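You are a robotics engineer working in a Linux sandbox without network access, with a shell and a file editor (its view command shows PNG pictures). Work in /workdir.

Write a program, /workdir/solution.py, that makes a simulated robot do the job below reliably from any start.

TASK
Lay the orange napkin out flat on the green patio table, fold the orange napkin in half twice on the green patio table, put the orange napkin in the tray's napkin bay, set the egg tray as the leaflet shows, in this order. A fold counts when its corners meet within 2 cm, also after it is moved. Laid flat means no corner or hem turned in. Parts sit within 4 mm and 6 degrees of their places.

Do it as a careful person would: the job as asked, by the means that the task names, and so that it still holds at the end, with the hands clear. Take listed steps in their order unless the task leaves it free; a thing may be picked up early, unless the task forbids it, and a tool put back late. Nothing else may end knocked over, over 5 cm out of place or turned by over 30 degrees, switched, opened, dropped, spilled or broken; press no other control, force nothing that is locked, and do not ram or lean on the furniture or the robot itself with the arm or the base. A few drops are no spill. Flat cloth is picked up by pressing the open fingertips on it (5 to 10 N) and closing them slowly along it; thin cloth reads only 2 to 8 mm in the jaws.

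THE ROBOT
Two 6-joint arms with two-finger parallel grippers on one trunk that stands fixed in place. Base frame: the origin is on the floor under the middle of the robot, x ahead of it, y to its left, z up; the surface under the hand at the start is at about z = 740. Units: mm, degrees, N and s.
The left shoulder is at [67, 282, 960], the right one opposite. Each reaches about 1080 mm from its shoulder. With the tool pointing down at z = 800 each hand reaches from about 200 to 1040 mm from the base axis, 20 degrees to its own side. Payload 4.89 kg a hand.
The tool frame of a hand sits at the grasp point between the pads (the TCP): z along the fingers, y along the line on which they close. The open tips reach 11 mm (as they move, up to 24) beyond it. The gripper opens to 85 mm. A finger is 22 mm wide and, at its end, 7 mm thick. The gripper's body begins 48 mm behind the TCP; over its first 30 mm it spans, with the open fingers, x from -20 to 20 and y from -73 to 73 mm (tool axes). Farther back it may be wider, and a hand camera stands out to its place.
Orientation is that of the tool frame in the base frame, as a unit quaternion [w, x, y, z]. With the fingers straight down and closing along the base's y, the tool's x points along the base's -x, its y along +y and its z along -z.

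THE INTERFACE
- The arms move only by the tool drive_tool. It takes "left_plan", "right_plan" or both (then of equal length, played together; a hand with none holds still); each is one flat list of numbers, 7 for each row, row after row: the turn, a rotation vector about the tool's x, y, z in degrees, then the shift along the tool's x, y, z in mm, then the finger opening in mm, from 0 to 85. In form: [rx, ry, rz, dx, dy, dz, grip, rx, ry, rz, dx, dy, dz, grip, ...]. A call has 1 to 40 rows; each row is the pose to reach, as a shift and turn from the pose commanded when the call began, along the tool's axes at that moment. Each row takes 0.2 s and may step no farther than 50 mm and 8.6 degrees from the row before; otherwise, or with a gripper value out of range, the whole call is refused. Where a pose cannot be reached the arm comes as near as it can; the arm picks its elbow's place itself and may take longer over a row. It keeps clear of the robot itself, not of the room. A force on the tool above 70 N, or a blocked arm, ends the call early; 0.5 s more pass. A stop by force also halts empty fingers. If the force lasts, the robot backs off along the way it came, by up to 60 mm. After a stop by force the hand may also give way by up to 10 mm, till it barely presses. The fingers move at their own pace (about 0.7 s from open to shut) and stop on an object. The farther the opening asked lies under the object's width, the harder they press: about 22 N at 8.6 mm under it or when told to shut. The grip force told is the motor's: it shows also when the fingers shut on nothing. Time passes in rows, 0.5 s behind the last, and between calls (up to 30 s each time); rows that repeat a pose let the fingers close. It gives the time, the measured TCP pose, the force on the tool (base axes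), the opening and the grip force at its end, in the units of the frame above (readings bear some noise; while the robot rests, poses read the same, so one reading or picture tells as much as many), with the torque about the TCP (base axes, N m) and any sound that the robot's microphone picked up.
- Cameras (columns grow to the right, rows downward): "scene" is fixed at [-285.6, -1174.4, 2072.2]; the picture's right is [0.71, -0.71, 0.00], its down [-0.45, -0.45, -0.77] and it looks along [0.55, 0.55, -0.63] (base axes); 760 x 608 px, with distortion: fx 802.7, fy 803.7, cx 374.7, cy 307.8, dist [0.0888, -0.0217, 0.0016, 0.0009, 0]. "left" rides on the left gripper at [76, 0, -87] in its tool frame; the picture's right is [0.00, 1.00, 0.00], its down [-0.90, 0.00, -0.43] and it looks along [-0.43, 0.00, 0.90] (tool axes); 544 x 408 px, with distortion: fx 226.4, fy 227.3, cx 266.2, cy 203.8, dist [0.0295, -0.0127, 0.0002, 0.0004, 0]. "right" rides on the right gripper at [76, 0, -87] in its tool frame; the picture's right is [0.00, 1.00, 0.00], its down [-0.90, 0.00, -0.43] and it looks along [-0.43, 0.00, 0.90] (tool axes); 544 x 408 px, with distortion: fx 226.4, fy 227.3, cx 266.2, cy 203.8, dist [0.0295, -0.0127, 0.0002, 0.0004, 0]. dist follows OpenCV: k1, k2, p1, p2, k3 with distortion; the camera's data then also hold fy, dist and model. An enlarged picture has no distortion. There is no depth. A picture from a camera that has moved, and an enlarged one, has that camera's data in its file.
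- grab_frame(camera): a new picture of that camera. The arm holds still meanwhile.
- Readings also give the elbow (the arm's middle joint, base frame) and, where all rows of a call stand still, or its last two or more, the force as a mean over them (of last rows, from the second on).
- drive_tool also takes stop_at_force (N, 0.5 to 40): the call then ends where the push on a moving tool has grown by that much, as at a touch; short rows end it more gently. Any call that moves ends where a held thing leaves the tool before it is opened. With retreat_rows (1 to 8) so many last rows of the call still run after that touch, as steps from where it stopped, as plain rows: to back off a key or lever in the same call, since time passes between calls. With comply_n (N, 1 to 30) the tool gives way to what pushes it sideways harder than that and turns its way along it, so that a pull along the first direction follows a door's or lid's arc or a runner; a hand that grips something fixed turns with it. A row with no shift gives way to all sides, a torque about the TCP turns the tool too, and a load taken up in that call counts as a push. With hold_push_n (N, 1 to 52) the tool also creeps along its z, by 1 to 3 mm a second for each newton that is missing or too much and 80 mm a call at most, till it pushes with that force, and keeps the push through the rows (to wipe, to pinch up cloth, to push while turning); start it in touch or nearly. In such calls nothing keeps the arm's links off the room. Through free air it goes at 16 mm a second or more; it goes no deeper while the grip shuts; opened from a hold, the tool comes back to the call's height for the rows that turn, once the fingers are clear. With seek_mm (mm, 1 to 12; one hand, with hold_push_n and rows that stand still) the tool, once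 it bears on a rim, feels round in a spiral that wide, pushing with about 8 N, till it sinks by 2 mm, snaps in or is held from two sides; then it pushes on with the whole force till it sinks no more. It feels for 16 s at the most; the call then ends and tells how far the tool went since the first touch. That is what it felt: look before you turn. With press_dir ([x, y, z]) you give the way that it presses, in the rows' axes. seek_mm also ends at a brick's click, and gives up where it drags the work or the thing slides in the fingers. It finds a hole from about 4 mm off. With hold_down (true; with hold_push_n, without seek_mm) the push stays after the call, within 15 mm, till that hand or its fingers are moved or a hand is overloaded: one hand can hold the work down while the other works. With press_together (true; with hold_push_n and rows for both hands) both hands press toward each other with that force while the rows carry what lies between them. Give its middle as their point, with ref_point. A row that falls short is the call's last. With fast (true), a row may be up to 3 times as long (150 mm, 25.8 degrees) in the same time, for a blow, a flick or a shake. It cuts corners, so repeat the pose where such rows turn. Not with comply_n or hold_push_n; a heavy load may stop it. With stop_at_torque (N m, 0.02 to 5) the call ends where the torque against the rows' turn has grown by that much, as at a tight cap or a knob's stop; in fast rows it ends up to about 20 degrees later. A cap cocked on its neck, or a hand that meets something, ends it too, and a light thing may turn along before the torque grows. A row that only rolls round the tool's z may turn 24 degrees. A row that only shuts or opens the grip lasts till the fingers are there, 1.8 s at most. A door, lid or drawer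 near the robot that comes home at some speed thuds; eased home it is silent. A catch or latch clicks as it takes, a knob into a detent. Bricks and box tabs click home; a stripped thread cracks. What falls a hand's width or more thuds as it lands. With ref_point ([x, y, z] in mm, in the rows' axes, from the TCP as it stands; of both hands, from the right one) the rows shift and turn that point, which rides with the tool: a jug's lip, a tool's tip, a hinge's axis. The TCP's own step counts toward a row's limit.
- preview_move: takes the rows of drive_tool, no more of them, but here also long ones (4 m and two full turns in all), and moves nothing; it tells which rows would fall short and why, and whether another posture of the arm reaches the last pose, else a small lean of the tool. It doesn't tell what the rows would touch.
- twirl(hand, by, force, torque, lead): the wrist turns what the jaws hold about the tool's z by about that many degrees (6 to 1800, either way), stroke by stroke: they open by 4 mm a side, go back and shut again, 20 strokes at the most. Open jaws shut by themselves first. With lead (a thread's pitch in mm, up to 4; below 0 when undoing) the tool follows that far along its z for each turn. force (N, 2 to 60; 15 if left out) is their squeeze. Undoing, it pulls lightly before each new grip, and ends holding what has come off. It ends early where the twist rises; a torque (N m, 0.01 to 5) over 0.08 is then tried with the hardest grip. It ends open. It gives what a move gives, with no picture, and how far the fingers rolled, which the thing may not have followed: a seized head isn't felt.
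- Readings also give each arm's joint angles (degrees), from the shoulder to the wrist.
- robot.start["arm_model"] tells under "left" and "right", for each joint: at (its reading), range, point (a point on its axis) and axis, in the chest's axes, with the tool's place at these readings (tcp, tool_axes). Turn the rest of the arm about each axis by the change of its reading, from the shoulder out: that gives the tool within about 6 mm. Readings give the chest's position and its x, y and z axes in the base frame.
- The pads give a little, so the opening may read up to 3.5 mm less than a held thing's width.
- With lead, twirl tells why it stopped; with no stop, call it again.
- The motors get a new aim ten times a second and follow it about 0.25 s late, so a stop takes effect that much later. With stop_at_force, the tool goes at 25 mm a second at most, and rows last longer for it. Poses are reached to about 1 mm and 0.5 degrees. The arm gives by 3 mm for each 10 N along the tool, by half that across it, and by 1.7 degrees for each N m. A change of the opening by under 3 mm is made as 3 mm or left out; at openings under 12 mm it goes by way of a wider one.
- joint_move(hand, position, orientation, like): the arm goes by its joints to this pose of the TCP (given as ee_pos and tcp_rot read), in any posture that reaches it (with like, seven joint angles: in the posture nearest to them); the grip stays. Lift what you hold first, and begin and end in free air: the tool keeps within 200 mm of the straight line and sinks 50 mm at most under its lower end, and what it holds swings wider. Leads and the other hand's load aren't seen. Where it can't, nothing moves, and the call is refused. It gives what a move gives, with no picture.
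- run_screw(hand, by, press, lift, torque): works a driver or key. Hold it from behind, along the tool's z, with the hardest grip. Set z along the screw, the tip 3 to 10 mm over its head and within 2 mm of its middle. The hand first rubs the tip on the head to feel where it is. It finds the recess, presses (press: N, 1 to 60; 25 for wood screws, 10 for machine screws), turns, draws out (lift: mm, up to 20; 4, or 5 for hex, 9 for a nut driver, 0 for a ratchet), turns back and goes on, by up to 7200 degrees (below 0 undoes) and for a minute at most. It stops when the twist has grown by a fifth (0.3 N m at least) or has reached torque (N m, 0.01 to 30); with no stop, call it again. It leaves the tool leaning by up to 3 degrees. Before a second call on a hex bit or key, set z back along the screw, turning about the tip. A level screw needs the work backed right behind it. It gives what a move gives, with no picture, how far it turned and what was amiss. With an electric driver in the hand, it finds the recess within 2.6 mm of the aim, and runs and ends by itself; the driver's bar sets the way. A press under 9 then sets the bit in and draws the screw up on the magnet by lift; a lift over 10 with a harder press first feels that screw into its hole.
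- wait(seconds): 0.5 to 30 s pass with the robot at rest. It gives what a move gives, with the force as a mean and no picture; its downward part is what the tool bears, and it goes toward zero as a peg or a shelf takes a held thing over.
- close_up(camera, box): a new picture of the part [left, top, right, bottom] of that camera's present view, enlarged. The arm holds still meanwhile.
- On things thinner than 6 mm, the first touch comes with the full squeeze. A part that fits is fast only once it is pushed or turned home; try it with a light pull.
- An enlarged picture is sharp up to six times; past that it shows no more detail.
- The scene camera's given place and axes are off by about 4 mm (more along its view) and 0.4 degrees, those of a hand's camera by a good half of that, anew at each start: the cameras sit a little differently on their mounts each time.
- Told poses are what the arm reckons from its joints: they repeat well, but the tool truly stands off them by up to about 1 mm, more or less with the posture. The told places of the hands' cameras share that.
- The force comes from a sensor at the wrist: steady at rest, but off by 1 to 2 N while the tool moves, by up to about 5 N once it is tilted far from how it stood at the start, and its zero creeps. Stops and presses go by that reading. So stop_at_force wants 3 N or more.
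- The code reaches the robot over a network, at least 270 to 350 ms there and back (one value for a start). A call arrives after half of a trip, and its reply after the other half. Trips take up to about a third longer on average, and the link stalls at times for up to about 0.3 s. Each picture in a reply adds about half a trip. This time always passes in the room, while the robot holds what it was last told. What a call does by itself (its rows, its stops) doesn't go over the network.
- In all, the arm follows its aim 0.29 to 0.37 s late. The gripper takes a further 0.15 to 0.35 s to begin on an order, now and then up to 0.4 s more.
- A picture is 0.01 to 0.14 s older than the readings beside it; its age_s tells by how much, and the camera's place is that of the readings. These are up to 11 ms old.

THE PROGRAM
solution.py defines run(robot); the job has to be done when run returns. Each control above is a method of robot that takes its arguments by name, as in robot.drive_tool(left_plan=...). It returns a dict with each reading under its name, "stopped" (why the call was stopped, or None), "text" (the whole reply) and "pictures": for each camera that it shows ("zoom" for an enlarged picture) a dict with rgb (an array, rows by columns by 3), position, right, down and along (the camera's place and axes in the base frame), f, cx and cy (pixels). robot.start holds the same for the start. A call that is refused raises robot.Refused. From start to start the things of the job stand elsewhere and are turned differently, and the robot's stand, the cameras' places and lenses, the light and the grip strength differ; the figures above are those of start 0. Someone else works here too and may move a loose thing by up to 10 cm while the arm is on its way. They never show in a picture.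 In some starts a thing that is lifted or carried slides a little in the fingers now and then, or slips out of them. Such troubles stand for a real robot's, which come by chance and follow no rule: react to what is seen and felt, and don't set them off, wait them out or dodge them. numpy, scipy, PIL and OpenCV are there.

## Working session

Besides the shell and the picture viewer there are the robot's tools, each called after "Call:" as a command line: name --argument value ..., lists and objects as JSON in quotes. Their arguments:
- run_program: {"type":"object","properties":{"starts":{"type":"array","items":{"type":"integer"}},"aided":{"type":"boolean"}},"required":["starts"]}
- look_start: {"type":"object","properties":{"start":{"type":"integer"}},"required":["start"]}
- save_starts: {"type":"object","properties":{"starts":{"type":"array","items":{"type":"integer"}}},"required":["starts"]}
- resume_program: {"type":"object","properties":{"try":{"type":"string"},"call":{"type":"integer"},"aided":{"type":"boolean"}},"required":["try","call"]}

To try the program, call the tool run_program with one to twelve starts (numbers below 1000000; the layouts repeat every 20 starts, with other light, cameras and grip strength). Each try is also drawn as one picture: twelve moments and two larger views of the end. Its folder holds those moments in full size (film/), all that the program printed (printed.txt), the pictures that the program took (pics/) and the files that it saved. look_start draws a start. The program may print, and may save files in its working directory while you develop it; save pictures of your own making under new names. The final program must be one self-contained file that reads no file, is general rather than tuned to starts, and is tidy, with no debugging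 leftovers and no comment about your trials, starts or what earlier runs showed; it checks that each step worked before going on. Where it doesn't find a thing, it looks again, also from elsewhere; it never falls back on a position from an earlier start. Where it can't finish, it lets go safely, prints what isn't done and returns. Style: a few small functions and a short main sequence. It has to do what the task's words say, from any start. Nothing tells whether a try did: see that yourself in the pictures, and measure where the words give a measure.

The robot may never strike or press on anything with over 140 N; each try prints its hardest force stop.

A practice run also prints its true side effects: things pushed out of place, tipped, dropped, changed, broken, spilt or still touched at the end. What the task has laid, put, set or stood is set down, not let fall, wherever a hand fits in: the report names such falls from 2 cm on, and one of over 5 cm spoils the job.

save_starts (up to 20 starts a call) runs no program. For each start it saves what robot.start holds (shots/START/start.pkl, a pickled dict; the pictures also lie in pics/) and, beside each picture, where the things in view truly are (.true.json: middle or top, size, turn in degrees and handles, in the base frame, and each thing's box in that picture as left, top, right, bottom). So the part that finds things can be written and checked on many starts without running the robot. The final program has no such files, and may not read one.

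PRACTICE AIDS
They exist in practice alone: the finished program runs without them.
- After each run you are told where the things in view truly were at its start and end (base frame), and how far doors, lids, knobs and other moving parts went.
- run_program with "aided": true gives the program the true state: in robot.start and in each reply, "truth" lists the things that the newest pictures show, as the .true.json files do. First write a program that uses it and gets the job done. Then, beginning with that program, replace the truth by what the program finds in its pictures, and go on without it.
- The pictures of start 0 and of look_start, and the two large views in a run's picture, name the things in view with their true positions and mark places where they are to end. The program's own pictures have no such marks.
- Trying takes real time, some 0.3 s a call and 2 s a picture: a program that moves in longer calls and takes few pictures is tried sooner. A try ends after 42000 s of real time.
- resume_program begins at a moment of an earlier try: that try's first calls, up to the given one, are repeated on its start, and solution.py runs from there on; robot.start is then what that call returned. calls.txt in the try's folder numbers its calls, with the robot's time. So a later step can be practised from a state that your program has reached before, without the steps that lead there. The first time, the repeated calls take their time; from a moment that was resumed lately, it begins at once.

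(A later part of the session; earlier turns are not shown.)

```bash
cd /workdir && ls && cat mk.sh && wc -l src/*.py && cat src/d_fold.py
```

```text
__pycache__
cy.py
dec.py
dec2.py
dec3.py
ds.pkl
ds.py
e1.py
e10.py
e11.py
e12.py
e13.py
e14.py
e15.py
e16.py
e17.py
e2.py
e3.py
e4.py
e5.py
e6.py
e7.py
e8.py
e9.py
ed.py
fake.py
fl.py
k2.py
k3.py
k4.py
kin.py
lg.py
lib0.py
m.py
mk.sh
nap.py
p1.py
p2.py
p3.py
pics
runs
sheets.py
shots
solution.py
src
src_0101
src_0102
src_0430
src_0540
src_0800
start0
t1.py
t10.py
t11.py
t12.py
t13.py
t14.py
t2.py
t3.py
t4.py
t5.py
t6.py
t7.py
t8.py
t9.py
undef.py
v
vv.py
vw.py
w2.py
w3.py
w4.py
w5.py
w6.py
w7.py
x1.py
x2.py
x3_1.py
x3_2.py
x3_3.py
x3_4.py
x4.py
x5.py
x6.py
x7.py
x8.py
xlib.py
xlib2.py
xlib3.py
#!/bin/bash
# mk.sh [experiment files]: build solution.py; with an experiment the dev hooks are appended
cd /workdir; if [ -z "$1" ]; then cat src/[a-z]_*.py > solution.py; else cat src/[a-z]_*.py src/dev.py "$@" > solution.py; fi; python -m py_compile solution.py; date
  340 src/a_base.py
  142 src/b_site.py
  355 src/c_cloth.py
  192 src/d_fold.py
   46 src/dev.py
  357 src/e_parts.py
   26 src/f_main.py
 1458 total


# ---------------------------------------------------------------- folding the napkin

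ATTEMPTS = 5
ROLL = (1, 8)  # how far each fold's upper half creeps on as its crease settles
WEDGED = 7.0  # jaws this far apart have cloth lying across them, and the lower layer loose


def see_corner(arms, site, hand, sheet, signs, inward=(0, 0)):
    """Where a corner of the sheet lies now, or None if the table is bare there and so far inward."""
    corner = sheet.corners[signs]
    low, high = corner + np.minimum(inward, 0) - 38, corner + np.maximum(inward, 0) + 38
    plan = Map(arms.picture(hand, box_points(low - 17, high + 17)), low, high)
    points = plan.xy[cloth_in(plan, site.tray)] @ sheet.axes.T * signs
    found = points[points.sum(1) > points.sum(1).max() - 30].max(0) * signs @ sheet.axes if len(points) > 200 else None
    log('   corner', hand, signs, len(points), None if found is None else (rnd(found), rnd(found - corner)))
    return found


class Fold:
    """The bringing of the sheet's edge that faces along an axis onto the opposite one.
    Each hand has its side of that edge, how far from the corner it grips and lands, a yaw and a sideways lean."""

    def __init__(self, sheet, axis, deeper, plans):
        self.sheet, self.layers, self.normal = sheet, axis + 1, sheet.axes[axis]
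        self.bite = (PINCHES[self.layers][0] + deeper) * self.normal
        self.starts, self.ends, self.grips, self.targets, self.splay = {}, {}, {}, {}, {}
        for hand, (side, grips, lands, yaw, splay) in plans.items():
            self.starts[hand], self.ends[hand] = ((side, end) if axis else (end, side) for end in (1, -1))
            self.grips[hand] = (*sheet.spot(self.starts[hand], axis, grips), closing_yaw(self.normal, yaw))
            self.targets[hand] = sheet.spot(self.ends[hand], axis, lands)[0] + self.bite + ROLL[axis] * self.normal
            self.splay[hand] = splay * sheet.axes[1 - axis]

    def pose(self, hand, degrees, lean=0):
        """A hand's pose so far along the arc, its fingers leaning more and more with the cloth."""
        point, normal, yaw = self.grips[hand]
        start, end = point - self.bite, self.targets[hand]
        cos, sin = direction(degrees)
        height = 7 + (6 + 4.5 * self.layers) * degrees / 180 + 0.22 * dist(start, end) * (1 - abs(cos) + sin)
        tip = at((start + end) / 2 + cos * (start - end) / 2, TABLE_Z + height)
        return by_tip(tip, leaning(yaw, self.splay[hand] + lean * np.clip((degrees - 45) / 105, 0, 1) * normal))

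    def follow(self, lead):
        """Let the other hand land where it keeps its distance from this one, so that no layer is pulled out of a grip."""
        other = OTHER[lead]
        span = dist(self.grips[lead][0], self.grips[other][0]) - 1
        self.targets[other] = self.targets[lead] + span * unit(self.targets[other] - self.targets[lead])

    def swing(self, arms, first, last):
        """Go along the arc. Gives whether both hands still hold the cloth."""
        leans = {h: next((lean for lean in (36, 30, 24) if spare_reach(h, *self.pose(h, 180, lean)[:2]) < CRAMPED), 18) for h in HANDS}
        steps = np.linspace(first, last, abs(last - first) // 15 + 1)[1:]
        arms.move(*({h: self.pose(h, degrees, leans[h]) for h in HANDS} for degrees in steps), step=20)
        return all(map(arms.holds, HANDS))

    def turn_over(self, arms, site, lead=None):
        """Lift the pinched edge and put it back if a layer stays behind; else lay it on the corners where they lie by then."""
        if lead:
            self.follow(lead)
        behind = (see_corner(arms, site, h, self.sheet, self.starts[h], (45, -6) if h == lead else (0, 0)) for h in HANDS)
        if not self.swing(arms, 0, 45) or any(corner is not None for corner in behind):
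            self.swing(arms, 15, 0)
            return
        if self.swing(arms, 45, 135):
            for hand, signs in self.ends.items():
                corner = see_corner(arms, site, hand, self.sheet, signs)
                if corner is not None and dist(corner, self.sheet.corners[signs]) < 30:
                    self.targets[hand] += corner - self.sheet.corners[signs]
            if lead:
                self.follow(lead)
            self.swing(arms, 135, 180)
        slip_off(arms, HANDS, 40, 0)


def slip_off(arms, hands, opening, rise):
    """Open the leaning hands, shifted toward the upper finger by the rise, and draw them off the cloth along their length."""
    def path(hand):
        closing, along = arms.rotation(hand).apply([[0, 1, 0], [0, 0, 1]])
        opened = arms.position(hand) + rise * np.sign(closing[2]) * closing
        return [opened] * 2 + [opened - 30 * along + height * UP for height in (-5, 35, 85)]
    paths = {h: path(h) for h in hands}
    arms.move({h: (paths[h][0], None, opening) for h in hands}, rest=3)
    arms.move(*({h: (paths[h][k], None, None) for h in hands} for k in range(1, 5)), step=20)


def first_fold(arms, site, sheet, deeper):
    """Bring the far hem onto the near one."""
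    fold = Fold(sheet, 0, deeper, {h: (SIDE[h], INSET + 2, INSET - 1, -90 * SIDE[h], 0) for h in HANDS})
    if pinch(arms, fold.grips, 1, deeper):
        fold.turn_over(arms, site)


def second_fold(arms, site, sheet, deeper):
    """Bring the left end onto the right one. The hand at the near corner leans back to make room for the other."""
    near = RIGHT if sheet.middle[1] > 105 else LEFT
    far = OTHER[near]
    fold = Fold(sheet, 1, deeper, {near: (-1, 24, 31, 0, 31), far: (1, 24, 20, 0, 0)})
    arms.go(far, *park_pose(far))
    if pinch(arms, {near: fold.grips[near]}, 2, deeper) and arms.width(near) < WEDGED:
        arms.move({near: (arms.position(near) + 6 * UP, None, None)}, {near: fold.pose(near, 3)})
        arms.go(far, *pinning(fold.grips[far], 30, 0, 38, 130))
        corner, (point, *rest) = see_corner(arms, site, far, sheet, (1, 1)), fold.grips[far]
        if corner is not None:
            fold.grips[far] = point + corner - sheet.corners[1, 1], *rest
        if pinch(arms, {far: fold.grips[far]}, 2, deeper):
            fold.turn_over(arms, site, near)


def carry_to_bay(arms, site, sheet):
    """Take the folded napkin by its closed corner and draw it over the tray's rim into the bay, so low that its layers stay put."""
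    def pose(xy, height, lean, course):
        return {LEFT: by_tip(at(xy, TABLE_Z + height), tool(course - 90, lean, course + 180))}
    point, out = sheet.tip((1, 1))
    if not pinch(arms, {LEFT: (point, out, closing_yaw(out, -45))}, 4):
        return
    start, end, course = arms.position(LEFT)[:2], site.tray.spot((122, 57)), heading(site.tray.axes[0]) + 52
    rim, *last = (end - back * direction(course) for back in (240, 170, 90, 35))
    path = [(start + 30 * unit(rim - start), 50, 20, 60), ((start + rim) / 2 + [0, 30], 60, 20, 75), (rim, 65, 20, 60)]
    path = path * (dist(start, end) > 290) + [stop for stop in zip(last, (75, 65, 40), (20, 20, 25), [course] * 3)
                                              if dist(stop[0], end) < dist(start, end) - 20]
    arms.move(pose(start, max(25, arms.position(LEFT)[2] - TABLE_Z), 5, heading(out)), *(pose(*stop) for stop in path), pose(end, 22, 25, course), step=19)
    slip_off(arms, [LEFT], 28, 7)


def see_bay(arms, site):
    """The sheet as it shows from above the bay, or from above its lane if it isn't there. Notes anew where the tray is."""
    low, high = site.tray.bay - 250, site.tray.bay + 150
    arms.bring(LEFT, look_pose(arms, LEFT, at(site.tray.bay - [25, 0], TRAY_FLOOR_Z), 420))
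    view = arms.picture(LEFT, box_points(low, high))
    site.tray = tray_in(view) or site.tray
    sheet = napkin_in(Map(view, low, high, TRAY_FLOOR_Z + 2), site.tray)
    return sheet if sheet and (sheet.outline > low + 4).all() else see_napkin(arms, site)


def smooth_fold(arms, sheet, axis):
    """Stroke the corners that a fold has brought on top outward."""
    corners = {RIGHT: (-1, -1)} if axis else {h: (-1, SIDE[h]) for h in HANDS}
    stroke(arms, {h: sheet.spot(signs, axis, 15) for h, signs in corners.items()}, 74)
    if axis:
        stroke(arms, {RIGHT: sheet.tip((-1, -1))})
    else:
        stroke(arms, {LEFT: sheet.spot((-1, 1), 0, HALF)}, 74)


def try_fold(arms, site, sheet, axis):
    """Make a fold, again and with another bite if the sheet was left as it lay. Gives the sheet as it then lies."""
    size = sheet.size
    for deeper in (0, 5, 0, 3, 7):
        (second_fold if axis else first_fold)(arms, site, sheet, deeper)
        let_go(arms, site)
        sheet = see_napkin(arms, site)
        if sheet.measures((HALF, HALF if axis else NAPKIN), 30):
            smooth_fold(arms, sheet, axis)
            return see_napkin(arms, site)
        if not sheet.measures(size, 30):
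            break
        stroke(arms, {LEFT: sheet.spot((-1, 1), 1)} if axis else {h: sheet.spot((1, SIDE[h]), 0, 13) for h in HANDS})
        sheet = see_napkin(arms, site)
        if not sheet.neat(axis, 6):
            break
    return sheet


def in_bay(site, sheet):
    return np.abs((sheet.outline - site.tray.bay) @ site.tray.axes.T).max() < BAY_HALF + 3


def try_bay(arms, site, sheet):
    """Put the folded napkin into the bay, again if it is left on the way. Gives the sheet as it then lies."""
    for _ in range(4):
        carry_to_bay(arms, site, sheet)
        let_go(arms, site)
        sheet = see_bay(arms, site)
        if in_bay(site, sheet) or not sheet.measures((HALF, HALF), 16):
            break
    return sheet


def stow_napkin(arms, site):
    """Lay the napkin flat, fold it twice and put it into the bay. Where a step turns out badly, unfold it and begin anew."""
    hint = None
    for attempt in range(ATTEMPTS):
        sheet = try_fold(arms, site, flatten(arms, site, hint), 0)
        if sheet.neat(1, attempt):
            sheet = try_fold(arms, site, sheet, 1)
        if sheet.neat(2, attempt):
            sheet = try_bay(arms, site, sheet)
        if sheet.neat(2, attempt + 1.5) and in_bay(site, sheet):
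            return
        hint = unfold(arms, site, sheet) if attempt < ATTEMPTS - 1 and sheet.area < 0.6 * NAPKIN ** 2 else None
    raise Unfinished("the napkin is not folded and in its bay")
```

```bash
cd /workdir && cat src/c_cloth.py src/f_main.py
```

```text
# ---------------------------------------------------------------- seeing and holding the napkin

NAPKIN = 315.0
HALF = NAPKIN / 2
PINCHES = {1: (28, 0.0, 7), 2: (29, 1.7, 12), 4: (36, 2.1, 14)}  # layers: bite, drop of the outer fingertip, push
CHECK = NAPKIN / 8
INSET = 16.0
STAGES = (((318, 318), ((-1, -1), (-1, 1), (1, -1), (1, 1))),  # after each fold: the outline's size and the corners with a hem on top
          ((162, 321), ((-1, -1), (-1, 1))),
          ((162, 162), ((-1, -1),)))


def cloth_in(plan, tray):
    """Where a map shows the napkin. Its paler hem counts only where it can't be the tray's wood."""
    orange = morph((plan.red > 0.55) & (plan.red - plan.blue > 0.85) & plan.seen, cv2.MORPH_OPEN, 5)
    hem = (plan.red - plan.blue > 0.42) & morph(orange, cv2.MORPH_DILATE, 25) & ~tray.covers(plan.xy, 6)
    return morph(morph(orange | hem, cv2.MORPH_CLOSE, 11), cv2.MORPH_ERODE, 3) & plan.seen


def napkin_in(plan, tray):
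    """The napkin on a map, or None."""
    outlines = plan.blobs(cloth_in(plan, tray), 6000)
    if not outlines:
        return None
    outline = max(outlines, key=area)
    return Sheet(plan, outline if cv2.contourArea(outline.astype(np.float32), True) > 0 else outline[::-1])


def see_napkin(arms, site):
    """The napkin from above. The right hand looks while the left one holds the napkin."""
    low, high = np.array([site.front - 25, site.lane - 260]), np.array([site.front + 450, site.lane + 220])
    busy = arms.holds(LEFT)
    for hand, height, wider in ((RIGHT, 520, 0), (RIGHT, 600, 150)) if busy else ((LEFT, 520, 0), (RIGHT, 560, 150), (LEFT, 600, 300)):
        pose = look_pose(arms, hand, at((low + high) / 2 - [40 * busy, 70 * busy], TABLE_Z), height)
        arms.move({hand: pose}) if busy else arms.bring(hand, pose)
        view = arms.picture(hand, box_points(low - wider, high + wider))
        sheet = napkin_in(Map(view, low - [35, 70 + wider], high + [70, 110 + wider]), site.tray)
        if sheet:
            return sheet
    raise Unfinished("the napkin is not to be seen")


def turning(points):
    edges = np.roll(points, -1, 0) - points
    angles = np.degrees(np.arctan2(edges[:, 1], edges[:, 0]))
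    return wrapped(angles - np.roll(angles, 1))


class Corner:
    """A corner of an outline: its point, and the directions and lengths of the edges that leave it."""

    def __init__(self, points, i):
        self.point = points[i]
        ends = [points[i - 1], points[(i + 1) % len(points)]]
        self.edges = [unit(end - self.point) for end in ends]
        self.lengths = [dist(end, self.point) for end in ends]
        self.angle = 180 - turning(points)[i]
        self.out = unit(self.normal(0) + self.normal(1))
        self.square = math.exp(-((self.angle - 90) / 18) ** 2) * min(1, min(self.lengths) / 60)

    def normal(self, k):
        """The outward normal of edge k."""
        return across(self.edges[k]) * (-1 if k else 1)

    def on_edge(self, k, distance):
        return self.point + distance * self.edges[k], self.normal(k)


def corners_of(outline):
    """The outline's outward corners, without those at which it hardly bends."""
    points = cv2.approxPolyDP(outline.astype(np.float32), 4.0, True)[:, 0].astype(float)
    while len(points) > 4 and np.abs(turning(points)).min() < 20:
        points = np.delete(points, np.abs(turning(points)).argmin(), 0)
    return [corner for corner in (Corner(points, i) for i in range(len(points))) if corner.angle < 165]


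class Sheet:
    """The napkin's anticlockwise outline on a map, taken as a rectangle with axes, sizes and corners, keyed by their signs."""

    def __init__(self, plan, outline):
        ahead = direction((box_of(outline)[3] + 45) % 90 - 45)
        self.plan, self.outline, self.axes = plan, outline, np.array([ahead, across(ahead)])
        local = outline @ self.axes.T
        low, high = local.min(0), local.max(0)
        self.size, self.middle, self.area = high - low, (low + high) / 2 @ self.axes, area(outline)
        hull = cv2.convexHull(outline.astype(np.float32))
        self.dent, self.dent_at = max((cv2.pointPolygonTest(hull, tuple(point), True), tuple(point)) for point in outline[::4])
        self.corners, self.blunt, self.gap = {}, {}, 0.0
        for signs in itertools.product((-1, 1), repeat=2):
            gaps = np.linalg.norm(local - np.where(np.array(signs) > 0, high, low), axis=1)
            corner = (local[gaps < gaps.min() + 35] * signs).max(0) * signs
            self.corners[signs] = corner @ self.axes
            self.gap = max(self.gap, gaps.min())
            self.blunt[signs] = np.linalg.norm(local - corner, axis=1).min()
        log('   sheet', rnd(self.size), 'area', round(self.area / NAPKIN ** 2, 3), 'gap', round(self.gap), 'blunt', rnd([*self.blunt.values()]), 'turn', round(heading(ahead)), [rnd(c) for c in self.corners.values()])

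    def measures(self, size, within):
        """Whether it is a whole rectangle of this size."""
        off = max(*np.abs(self.size - size), self.gap / 2, 0.75 * max(self.blunt.values()))
        return off < within and self.area > np.prod(np.array(size) - 0.7 * within)

    def checks(self, signs):
        """How far inside a corner the top layer ends along each axis, going by its checks, and how regular these are."""
        steps = np.arange(20.0, 99.0)
        xy = self.corners[signs] - np.stack(np.meshgrid(steps, steps, indexing="ij"), -1) * signs @ self.axes
        red = cv2.remap(self.plan.red, ((xy - self.plan.low) / self.plan.cell)[..., ::-1].astype(np.float32), None, cv2.INTER_LINEAR)
        pale = np.clip(np.median(red) - red, 0, 0.3)
        pale = (pale - pale.mean()) / max(pale.std(), 1e-3)
        waves = [max(((lines * np.exp(2j * np.pi * (steps[:, None] - slant * steps) / CHECK)).mean()
                      for slant in np.linspace(-0.2, 0.2, 21)), key=abs) for lines in (pale, pale.T)]
        return np.angle(waves) / (2 * np.pi) * CHECK, np.abs(waves).min()

    def neat(self, folds, slack=0):
        """Whether it lies smooth after so many folds, with nothing turned in and the top layer's corners on the others."""
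        size, tops = STAGES[folds]
        checks = {signs: self.checks(signs) for signs in self.corners}
        short = np.array([checks[signs][0] for signs in tops])
        log('   neat', folds, 'dent', round(self.dent), 'short', rnd(short), 'sc', rnd([100 * c[1] for c in checks.values()]))
        faults = (np.abs(self.size - size).max() - 8, (self.size - short.min(0) - size).max() - 13,
                  self.dent - 10, max(self.blunt.values()) - 11 - folds, short.max() - 15, -short.min() - 10)
        return max(faults) < slack and min(regular for _, regular in checks.values()) > 0.26

    def spot(self, signs, axis, inset=INSET):
        """A point near a corner, on the edge that faces along an axis, and that edge's outward normal."""
        return self.corners[signs] - inset * signs[1 - axis] * self.axes[1 - axis], signs[axis] * self.axes[axis]

    def tip(self, signs):
        """A corner's tip and the direction in which it points."""
        out = unit(np.array(signs) @ self.axes)
        return self.corners[signs] - 5 * out, out


def pinning(grip, bite, drop, width, height):
    """The pose with the inner fingertip a bite inside the grip's edge, and the outer one lower than it by the drop."""
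    point, normal, yaw = grip
    slope = drop / (max(width, 8) + 7)
    tip = at(point - (bite - width / 2) * normal, TABLE_Z + height + abs(slope) * (width / 2 + 7))
    return by_tip(tip, leaning(yaw, -math.degrees(slope) * normal), width, width)


def touch_down(arms, hands, pose):
    """Lower the hands through pose(hand, height) till each touches. Gives the heights."""
    if len(hands) > 1:
        arms.move({h: pose(h, 8) for h in hands}, step=5, stop_at_force=5)
    for hand in hands:
        arms.go(hand, *pose(hand, -6), step=4, stop_at_force=3.5)
    return {h: arms.position(h)[2] - pose(h, 0)[0][2] for h in hands}


def pinch(arms, grips, layers=1, deeper=0):
    """For {hand: (point on the edge, outward normal, yaw)}: pin the cloth with one fingertip and draw the other up to it.
    On several layers the tool is leant till both fingers bear alike: the outer one then catches the lowest layer."""
    bite, drop, push = np.add(PINCHES[layers], (deeper, 0, 0)).tolist()
    opening = bite + 8

    def pose(hand, height, width=opening):
        return pinning(grips[hand], bite, drop, width, height)
    idle = {h: park_pose(h) for h in HANDS if not arms.holds(h)}
    arms.move(*({**idle, **{h: pose(h, height) for h in grips}} for height in (130, 36)), rest=3 * (layers > 1))
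    unloaded = {h: arms.load(h) for h in grips}
    floor = touch_down(arms, grips, pose)
    if max(floor.values()) > 16:
        return False
    for hand in [*grips] * 5 if layers > 1 else ():
        arms.play({hand: [pose(hand, floor[hand])] * 6}, hold_push_n=push)
        (force, torque), normal = arms.load(hand) - unloaded[hand], at(grips[hand][1], 0)
        outward = (torque @ np.cross(normal, UP) - 22 * force @ normal) / max(force[2], 3)
        log('   level', round(drop, 2), round(outward), rnd(force, 1))
        if -6 < outward < 13:
            break
        drop += np.clip((4 - outward) / 40, -0.7, 0.7)
        floor[hand] = arms.position(hand)[2] - pose(hand, 0)[0][2]
    widths = [*np.linspace(opening, 0, 9 if layers == 1 else 13)[1:], 0]
    arms.play({h: [pose(h, floor[h], w) for w in widths] for h in grips}, hold_push_n=push)
    arms.move({h: (arms.position(h) + 1.5 * UP, None, None) for h in grips}, rest=2)
    return all(map(arms.holds, grips))


def stroke(arms, spots, span=54):
    """For {hand: (point on the edge, outward normal)}: pin the cloth with one fingertip and sweep the other out to that edge.
    What is turned up lies down, and no layer is dragged along."""
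    def pose(hand, height, width=14):
        return pinning((*spots[hand], closing_yaw(spots[hand][1], -75 * SIDE[hand])), span, -1.0, width, height)
    arms.move({**{h: park_pose(h) for h in HANDS}, **{h: pose(h, 130) for h in spots}}, {h: pose(h, 30) for h in spots})
    floor = touch_down(arms, spots, pose)
    widths = [14, 14, *range(14, span - 3, 4), span - 3, span - 3]
    arms.play({h: [pose(h, floor[h], w) for w in widths] for h in spots}, hold_push_n=6)
    arms.move({h: (arms.position(h) + 130 * UP, None, None) for h in spots})


def let_go(arms, site):
    """Free the hands. What still hangs from them is first laid down on the table."""
    def release(hands):
        if hands:
            low = {h: (at(arms.position(h), min(arms.position(h)[2], TABLE_Z + 80)) if arms.holds(h) else None, None, None) for h in hands}
            high = {h: (at(arms.position(h), max(arms.position(h)[2], LOOK_Z)), None, None) for h in hands}
            arms.move(low, {h: (None, None, 40) for h in hands}, high, step=30)
            arms.move({h: park_pose(h) for h in hands})
    hanging = [h for h in HANDS if arms.holds(h) and arms.position(h)[2] > TABLE_Z + 170]
    release([h for h in HANDS if h not in hanging and arms.grip[h] < 50])
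    if hanging:
        arms.move(*({h: (np.array([site.front + x, site.lane + 130 * SIDE[h] * (len(hanging) - 1), z]), None, None) for h in hanging}
                    for x, z in ((110, 1130), (130, 1000), (270, TABLE_Z + 50))), step=30)
    release(hanging)


# ---------------------------------------------------------------- laying the napkin flat

def take_corner(arms, site, outline, hint, missed):
    """With the left hand, pinch the tip of the napkin that looks most like one of its own corners. Notes a miss."""
    def handy(corner):
        free = not site.tray.covers(corner.point, 30) or np.abs(site.tray.axes @ (corner.point - site.tray.bay)).max() < BAY_HALF - 15
        return free and spare_reach(LEFT, at(corner.point, 880)) > 5 and corner.point[0] > site.front + 5

    def merit(corner):
        near = 0 if hint is None else 1.5 * math.exp(-dist(corner.point, hint) / 30)
        tried = sum(dist(corner.point, point) < 25 for point in missed)
        return corner.square + near - 0.6 * tried + (180 - corner.angle + dist(corner.point, outline.mean(0))) / 300
    corner = max(filter(handy, corners_of(outline)), key=merit, default=None)
    point, out = (corner.point, corner.out) if corner else (outline.mean(0) + [0, 14], direction(90))
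    taken = pinch(arms, {LEFT: (point, out, closing_yaw(out, 0))}, deeper=min(12 * len(missed), 24))
    missed.append(point)
    return taken


def lay_tail(arms, site, yaw, short=False):
    """Hang the napkin from the left hand and draw it out to the left, so that its farthest corner trails. Gives that corner."""
    def pose(out, height, lean):
        return {LEFT: by_tip(np.array([site.front + 125, site.lane + out, TABLE_Z + height]), tool(yaw, lean, -90))}
    lift = 250 if site.tray.covers(arms.position(LEFT)[:2]) and arms.position(LEFT)[2] < LOOK_Z else 60
    arms.move({LEFT: (arms.position(LEFT) + lift * UP, None, None), RIGHT: park_pose(RIGHT)}, pose(20, 400, 35), pose(-20, 500, 50), step=35)
    arms.move(pose(-170, 500, 55), step=25, rest=4)
    path = ((-150, 330, 55), (0, 170, 45), (140, 60, 35)) if short else ((-150, 460, 55), (110, 290, 45), (330, 120, 35))
    arms.move(*(pose(*stop) for stop in path), step=25)
    return min(corners_of(see_napkin(arms, site).outline), key=lambda c: c.point[1]) if arms.holds(LEFT) else None


def lay_across(arms, site, rotations, span, beyond):
    """Hang the napkin between both hands, draw it taut and drag it over the table's front edge to so far beyond its spot."""
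    def poses(x, z, width):
        points = {h: np.array([x, site.lane + SIDE[h] * width / 2, z]) for h in HANDS}
        rise = next(r for r in range(0, 400, 10) if all(spare_reach(h, points[h] + r * UP, rotations[h]) < CRAMPED - 40 for h in HANDS))
        return {h: (points[h] + rise * UP, rotations[h], None) for h in HANDS}
    front, end = site.front, site.spread[0] + beyond
    arms.move({h: (arms.position(h) + 60 * UP, None, None) for h in HANDS}, poses(front + 110, 1090, span - 25), step=35)
    if not all(map(arms.holds, HANDS)):
        return False
    taut = arms.move(poses(front + 110, 1090, span + 14), step=4, stop_at_force=3)
    span = dist(arms.position(LEFT), arms.position(RIGHT)) - (6 if taut else 10)
    path = ((front - 45, 1085), (front - 45, 960), (front + 20, 840), (front + 90, 815), (end - 60, 800), (end, TABLE_Z + 32))
    return all(map(arms.holds, HANDS)) and not arms.move(*(poses(x, z, span) for x, z in path), step=28) and all(map(arms.holds, HANDS))


def slide_off(arms, hands):
    """Open the hands that hold the far hem low over the table and draw them on, so that the hem falls flat."""
    path = ((0, 0, 0), (30, 0, 6), (36, 25 if len(hands) == 1 else 0, 100))
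    arms.move(*({h: (arms.position(h) + shift, None, 30) for h in hands} for shift in path), step=30)


def spread_from_corner(arms, site):
    """With one corner in the left hand, find its neighbour and lay the napkin out by the two. Gives a corner that it saw."""
    for yaw in (0, -125):
        tail = lay_tail(arms, site, yaw)
        if tail is None:
            return None
        log('   tail', rnd(tail.point), round(tail.angle), rnd(tail.lengths), round(dist(tail.point, arms.position(LEFT))))
        length = dist(tail.point, arms.position(LEFT))
        if length < 260:
            tail = lay_tail(arms, site, yaw, short=True)
            return tail and tail.point
        if abs(tail.angle - 90) < 30 or length < 310:
            break
    if abs(tail.angle - 90) > 30 or length < 335:
        return tail.point
    far = int(tail.edges[1][0] > tail.edges[0][0])
    point, normal = tail.on_edge(far, min(75, tail.lengths[far] - 5))
    helper = closing_yaw(normal, 0)
    if not pinch(arms, {RIGHT: (point, normal, helper)}):
        return tail.point
    if not lay_across(arms, site, {LEFT: tool(yaw, 30, -90), RIGHT: tool(helper, 20, 90)}, 350, 90):
        return None
    slide_off(arms, [RIGHT])
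    corner = min(corners_of(see_napkin(arms, site).outline), key=lambda c: c.point[0])
    log('   neighbour', rnd(corner.point), round(corner.angle), rnd(corner.lengths), round(dist(corner.point, arms.position(LEFT))))
    point, normal = corner.on_edge(int(corner.edges[1][1] > corner.edges[0][1]), INSET)
    if not pinch(arms, {RIGHT: (point, normal, closing_yaw(normal, 45))}):
        return corner.point
    if lay_across(arms, site, {LEFT: tool(-90 if yaw else 90, 30, -90), RIGHT: tool(90)}, 272, 130):
        slide_off(arms, HANDS)
    return None


def near_hem(sheet):
    """The left and the right end of the napkin's near hem if that shows whole, or None."""
    if sheet.measures((NAPKIN - 10, NAPKIN), 32):
        return [sheet.corners[-1, side] + max(0, 1.4 * sheet.blunt[-1, side] - INSET) * sheet.axes[0] for side in (1, -1)]
    near = sorted(corners_of(sheet.outline), key=lambda c: c.point[0])[:2]
    if abs(dist(near[0].point, near[1].point) - NAPKIN) < 14 and min(c.square for c in near) > 0.6:
        return sorted((c.point for c in near), key=lambda point: -point[1])
    return None


def spread_by_hem(arms, site, left, right):
    """Lay the napkin out by the ends of its near hem. That turns it over, and what was tucked under comes on top."""
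    along = unit(left - right)
    grips = {h: (end - SIDE[h] * INSET * along, across(along), closing_yaw(across(along), -90 * SIDE[h]))
             for h, end in ((LEFT, left), (RIGHT, right))}
    if pinch(arms, grips) and lay_across(arms, site, {h: tool(-90 * SIDE[h]) for h in HANDS}, 282, 130):
        slide_off(arms, HANDS)


def smooth(arms, site, sheet):
    """Stroke turned-in side hems and the far hem outward, then what is still blunt or curled. Gives the sheet as it then lies."""
    (ahead, left), lack = sheet.axes, NAPKIN + 3 - sheet.size[1]
    for inset in (NAPKIN - 35, HALF, 20) if lack > 11 else ():
        stroke(arms, {h: (sheet.spot((-1, SIDE[h]), 1, inset)[0] + lack * SIDE[h] * left, SIDE[h] * left) for h in HANDS}, 80)
    stroke(arms, {h: (sheet.spot((-1, SIDE[h]), 0, 13)[0] + NAPKIN * ahead, ahead) for h in HANDS})
    sheet = see_napkin(arms, site)
    spots = [(*sheet.tip(signs), gap) for signs, gap in sheet.blunt.items() if gap > 8]
    if sheet.dent > 7:
        outward = max((*sheet.axes, *-sheet.axes), key=lambda axis: axis @ (sheet.dent_at - sheet.middle))
        spots.append((sheet.dent_at + (sheet.dent + 3) * outward, outward, sheet.dent))
    for point, normal, gap in spots:
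        stroke(arms, {LEFT if point[1] > site.lane else RIGHT: (point, normal)}, int(np.clip(2 * gap + 28, 60, 86)))
    return see_napkin(arms, site) if spots else sheet


def unfold(arms, site, sheet):
    """Pinch up the top layer alone near its corner and spread the napkin from there. Gives a corner that it saw."""
    point, out = sheet.tip((-1, -1))
    inside = 12 + np.clip(sheet.checks((-1, -1))[0].max(), 0, 15)
    return spread_from_corner(arms, site) if pinch(arms, {LEFT: (point - inside * out, out, closing_yaw(out, 0))}) else None


def flatten(arms, site, hint=None):
    """Lay the napkin out flat in its lane, beginning at a corner near the hint. Gives the sheet."""
    missed, turned, smoothed = [], 0, 0
    for _ in range(24):
        let_go(arms, site)
        sheet = see_napkin(arms, site)
        if sheet.measures((NAPKIN - 10, NAPKIN), 28) and dist(sheet.middle, site.spread) < 32:
            sheet, smoothed = smooth(arms, site, sheet), smoothed + 1
            if sheet.neat(0, smoothed // 2):
                return sheet
        hem = near_hem(sheet)
        turned = turned + 1 if hem and turned < 3 else 0
        if turned:
            spread_by_hem(arms, site, *hem)
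        elif take_corner(arms, site, sheet.outline, hint, missed):
            hint = spread_from_corner(arms, site)
            if arms.holds(LEFT) or arms.grip[LEFT]:
                missed.clear()
    raise Unfinished("the napkin does not lie flat")


# ---------------------------------------------------------------- the job

def leave(arms, site):
    """Set down whatever is still held and take the hands away."""
    for hand in HANDS:
        if arms.holds(hand) and arms.width(hand) > 10:
            arms.go(hand, at(arms.position(hand), TABLE_Z + 20), step=4, stop_at_force=3)
            withdraw(arms, hand, arms.width(hand) + 15)
    if site:
        let_go(arms, site)
    arms.move({h: park_pose(h) for h in HANDS})


def run(robot):
    arms, site = Arms(robot), None
    try:
        site = Site(arms)
        calibrate_left(arms, site)
        clear_lane(arms, site)
        stow_napkin(arms, site)
        set_tray(arms, site)
    except (Unfinished, robot.Refused) as trouble:
        print("Not finished:", trouble)
    leave(arms, site)
```

```bash
cd /workdir && cat dec3.py && ./dec3.py 034_*44 034_*46 034_*51 034_*55 034_*42 2>&1 | head -80; ls runs | tail -30
```

```text
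#!/usr/bin/env python
"""per neat() check: stage, corner offsets, measures"""
import sys,re,ast,numpy as np
s=lambda v:','.join(map(str,v))
for run in [a for a in sys.argv[1:] if a[0]!='-']:
    L=open(f'/workdir/runs/{run}/log.txt').read().split('\n'); print('==',run); flat=None; steps=[]; lastn=None
    for i,l in enumerate(L):
        m=re.match(r'#(\d+) (\S+)',l)
        if not m: continue
        if ' t=' in l and m[2] in('lay_tail','lay_across','swing','slip_off','second_fold','stroke','carry_to_bay') and (not steps or steps[-1]!=m[2][:7]): steps.append(m[2][:7])
        if 'STOP' in l and 'touch' not in l: steps.append('STOP'+m[1]+('(left)' if 'left the tool' in l else '('+re.sub(r'.*?(\d+ N).*',r'\1',l.split('STOP')[1])[:30]+')'))
        k=re.search(r'close_up (\[\[.*\]\]) (\S+) (\S+)',l)
        if k and m[2] in('see_napkin','see_bay'):
            c=np.array(ast.literal_eval(k[1]),int); op=float(k[2])
            if op>.85: flat=c
            nt=[x for x in L[i+1:i+4] if x.startswith('   neat')]
            if not nt and '-a' not in sys.argv: continue
            sh=L[i+1].replace(', ',',').split('turn')[0].strip() if L[i+1].startswith('   sheet') else ''; txt=''
            if flat is not None and op<.85 and not {'lay_tai','lay_acr'}&set(steps):
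                o=sorted(range(4),key=lambda j:flat[j,0]); n=sorted(o[:2],key=lambda j:flat[j,1]); f=sorted(o[2:],key=lambda j:flat[j,1])
                L1,L2,L3,L4=c[n[0]],c[f[0]],c[f[1]],c[n[1]]
                txt=f'R({s(L2-L1)}) L({s(L3-L4)})' if op>.4 else f'L2({s(L2-L1)}) L3({s(L3-L1)}) L4({s(L4-L1)}) max {max(np.linalg.norm((a-b)[:2]) for a in c for b in c):.0f}/{max(np.linalg.norm(a-b) for a in c for b in c):.0f}'
            elif op>=.85: txt='z'+s(c[:,2]-741)
            n=nt[0].replace(', ',',').strip() if nt else ''
            n=re.sub(r'sc \[(.*)\]',lambda q:'sc%d'%min(map(int,q[1].split(','))),n).replace('neat ','N').replace('dent ','d').replace('short ','').replace('],[',' ').replace('[[','(').replace(']]',')')
            cnt={}
            for x in steps: cnt[x]=cnt.get(x,0)+1
            print(' ',m[1],'+'.join(k[:7] if k[:4]!='STOP' else k for k in cnt if k!='stroke' or len(cnt)==1),op,txt,'|',re.sub(r' area \S+','',sh).replace('sheet ','').replace('gap ','g').replace('blunt ','b'),n)
            steps=[]
Traceback (most recent call last):
  File "/workdir/./dec3.py", line 6, in <module>
    L=open(f'/workdir/runs/{run}/log.txt').read().split('\n'); print('==',run); flat=None; steps=[]; lastn=None
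      ~~~~^^^^^^^^^^^^^^^^^^^^^^^^^^^^^^^^
FileNotFoundError: [Errno 2] No such file or directory: '/workdir/runs/034_*44/log.txt'
032_start31
032_start32
032_start34
032_start35
032_start37
032_start39
033_start21
033_start22
033_start25
033_start27
033_start28
033_start29
033_start30
033_start32
033_start33
033_start36
033_start37
033_start38
034_start40
034_start42
034_start43
034_start44
034_start46
034_start47
034_start50
034_start51
034_start52
034_start54
034_start55
034_start59
```

```bash
cd /workdir && cat ds.py t14.py; cat src/dev.py; cat e17.py
```

```text
import re,glob,sys,ast,numpy as np,pickle,os
out=[]
for run in sorted(sum((glob.glob(f'runs/{r}_start*') for r in sys.argv[1:]),[])):
    if not os.path.exists(run+'/log.txt'): continue
    L=open(run+'/log.txt').read().split('\n'); flat=None; steps=[]
    for l in L:
        m=re.match(r'#(\d+) (\S+)',l)
        if not m: continue
        if ' t=' in l: steps.append(m[2])
        if m[2] in('lay_tail','lay_across'): flat=None
        k=re.search(r'close_up (\[\[.*\]\]) (\S+) (\S+)',l)
        if k and m[2] in('see_napkin','see_bay','close_views'):
            c=np.array(ast.literal_eval(k[1]),float); op=float(k[2])
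            if op>.85:
                flat=c; o=sorted(range(4),key=lambda j:flat[j,0]); n=sorted(o[:2],key=lambda j:flat[j,1]); f=sorted(o[2:],key=lambda j:flat[j,1]); order=[n[0],f[0],f[1],n[1]]
            if flat is not None:
                stage=0 if op>.85 else 1 if .42<op<.6 else 2 if op<.3 else None
                if stage is not None: out.append(dict(run=run[5:],n=int(m[1]),who=m[2],stage=stage,L=c[order],op=op,stroked='stroke' in steps or not steps or m[2]!='see_napkin'))
            steps=[]
pickle.dump(out,open('ds.pkl','wb')); print(len(out),[sum(d['stage']==s and d['stroked'] for d in out) for s in range(3)])
exec(open('/workdir/vw.py').read()); src('b_site','c_cloth')
def log(*a): pass
rows=[]; I=lambda v:','.join('%d'%round(x) for x in np.ravel(v))
for d in pickle.load(open('ds.pkl','rb')):
    if d['stage']!=2 or not d['stroked'] or d['run'][:3]=='030': continue
    v=loadv(f"runs/{d['run']}/v{d['n']:03d}.pkl"); s=int(d['run'].split('start')[1])
    T=trueT(s%20); tray=Tray(T[:2]+[-142,338],0,(0,0)); L=d['L']; m=L.mean(0)[:2]; bay=m[1]>T[1]+200
    sh=napkin_in(Map(v,m-300,m+300,TABLE_Z+(8 if bay else 0)),tray)
    ch={k:sh.checks(k) for k in sh.corners}
    q=max(np.linalg.norm(a-b) for a in L for b in L); q2=max(np.linalg.norm((a-b)[:2]) for a in L for b in L)
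    need=next((k for k in range(0,8) if sh.neat(2,k)),9)
    rows.append((q,f"{q:.0f}/{q2:.0f} {d['run'][1:].replace('_start','/')}:{d['n']}{'B' if bay else ''} need {need} sz {I(sh.size-162)} b {I([*sh.blunt.values()])} d{sh.dent:.0f} sh {I(ch[-1,-1][0])} r{100*min(c[1] for c in ch.values()):.0f} L2 {I((L[1]-L[0])[:2])} L3 {I((L[2]-L[0])[:2])} L4 {I((L[3]-L[0])[:2])}"))
for q,r in sorted(rows): print(r)


# ================= DEV
import time as _t, pickle as _pk
_LOG = open('log.txt', 'a')
def log(*a): print(*a, file=_LOG, flush=True)
def truth(rep, name): return [t for t in rep.get('truth', []) if t['name'] == name]
def rnd(v, n=0): return np.round(np.array(v, float), n).tolist() if n else np.round(np.array(v, float)).astype(int).tolist()
class Spy:
    def __init__(s, r):
        s.r = r; s.start = dict(r.start); s.Refused = r.Refused; s.n = 0; s.limit = 1e9; s.t0 = _t.time(); s.last_truth = r.start; s.now = r.start
        if 'left_ee_pos' not in s.start: s.start.update({k: v for k, v in s.wait(seconds=0.5).items() if k != 'pictures'})
        if not all(c in (s.start.get('pictures') or {}) for c in ('left', 'right', 'scene')):
            pics = {}; tr = []
            for c in ('left', 'right', 'scene'):
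                rep = s.grab_frame(camera=c); pics[c] = rep['pictures'][c]; tr += rep.get('truth') or []
            s.start['pictures'] = pics; s.start['truth'] = tr
    def __getattr__(s, name):
        def call(**kw):
            if _t.time() - s.t0 > s.limit: s.limit = 1e9; raise Unfinished('dev time limit')
            rep = getattr(s.r, name)(**kw); s.n += 1
            import sys
            f = sys._getframe(1); names = []
            while f and len(names) < 2:
                if f.f_code.co_name not in ('play', 'move', 'go', 'picture', 'wrap', '<lambda>'): names.append(f.f_code.co_name)
                f = f.f_back
            if 'time' in rep:
                s.now = rep
                hs = [h for h in HANDS if h + '_plan' in kw] or HANDS
                log(f"#{s.n} {names[0]} t={rep['time']} r={_t.time()-s.t0:.0f}", *[f"{h[0].upper()}{rnd(rep[h+'_ee_pos'],1)} F{rnd(rep[h+'_contact_force'],1)} w{rep[h+'_width']} g{rep[h+'_grasp_force']}" for h in hs], ('STOP ' + rep['stopped'][:100].replace('the force on the tool changed by as much as was asked','touch').split('; the comm')[0].split('; the c')[0]) if rep['stopped'] else '',
                    *([str(rnd(truth(rep, 'orange napkin')[0]['own_corners']))] if truth(rep, 'orange napkin') and names[0] not in ('bring', 'release', 'withdraw', 'pick', 'carry', 'lower', 'seat', 'see_lean') else []), *([f"M{rnd(rep[h+'_moment'],2)}" for h in hs] if names[0] == 'pinch' else []),
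                    *[l[:200] for l in rep['text'].split('\n') if not any(l.startswith(k) for k in ('time', 'left_', 'right_', 'chest', 'left joints', 'right joints', 'stopped'))])
            else:
                nap = truth(rep, 'orange napkin'); s.last_truth = rep
                log(f"#{s.n} {names[0]} {name}", *([rnd(nap[0]['own_corners']), nap[0]['lies_open'], nap[0]['top_z']] if nap else []))
                for k, p in rep['pictures'].items():
                    near = [(t['name'], rnd(t['centre']), t.get('tilt'), t.get('yaw')) for t in rep.get('truth') or [] if 'tilt' in t and dist(t['centre'], p['position']) < 60]
                    if near and p['position'][2] < 1050: log('   TRUE', *near)
                    d = {a: b for a, b in p.items() if a != 'rgb'}; d['truth'] = rep.get('truth'); d['who'] = names; d['green'] = table_colour(s.start['pictures'][kw['camera']]['rgb']) if 'green' not in s.start and kw['camera'] in (s.start.get('pictures') or {}) else None; d['cam'] = kw.get('camera'); d['tcp'] = {h: (s.now[h + '_ee_pos'], s.now[h + '_tcp_rot']) for h in HANDS}
                    d['png'] = cv2.imencode('.png', np.ascontiguousarray(p['rgb'][..., ::-1]))[1].tobytes()
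                    _pk.dump(d, open(f'v{s.n:03d}.pkl', 'wb'))
            return rep
        return call
def true_T(rep):
    for name, key, off in (('green patio table', 'top', (0, 0)), ('egg tray', 'centre', (-142, 338)), ("tray's napkin bay", 'top', (-81, 338))):
        if truth(rep, name): return np.array([*(np.array(truth(rep, name)[0][key][:2]) - off), 740.0])
def run(robot):
    robot=Spy(robot); arms=Arms(robot); site=None
    try:
        site=Site(arms); calibrate_left(arms,site); clear_lane(arms,site)
        robot.limit=7500
        stow_napkin(arms,site); robot.limit=1e9; print('napkin done',robot.n)
        set_tray(arms,site); print('done')
    except Unfinished as e: log('UNFINISHED',e); print(e)
    robot.limit=1e9; leave(arms,site)
```

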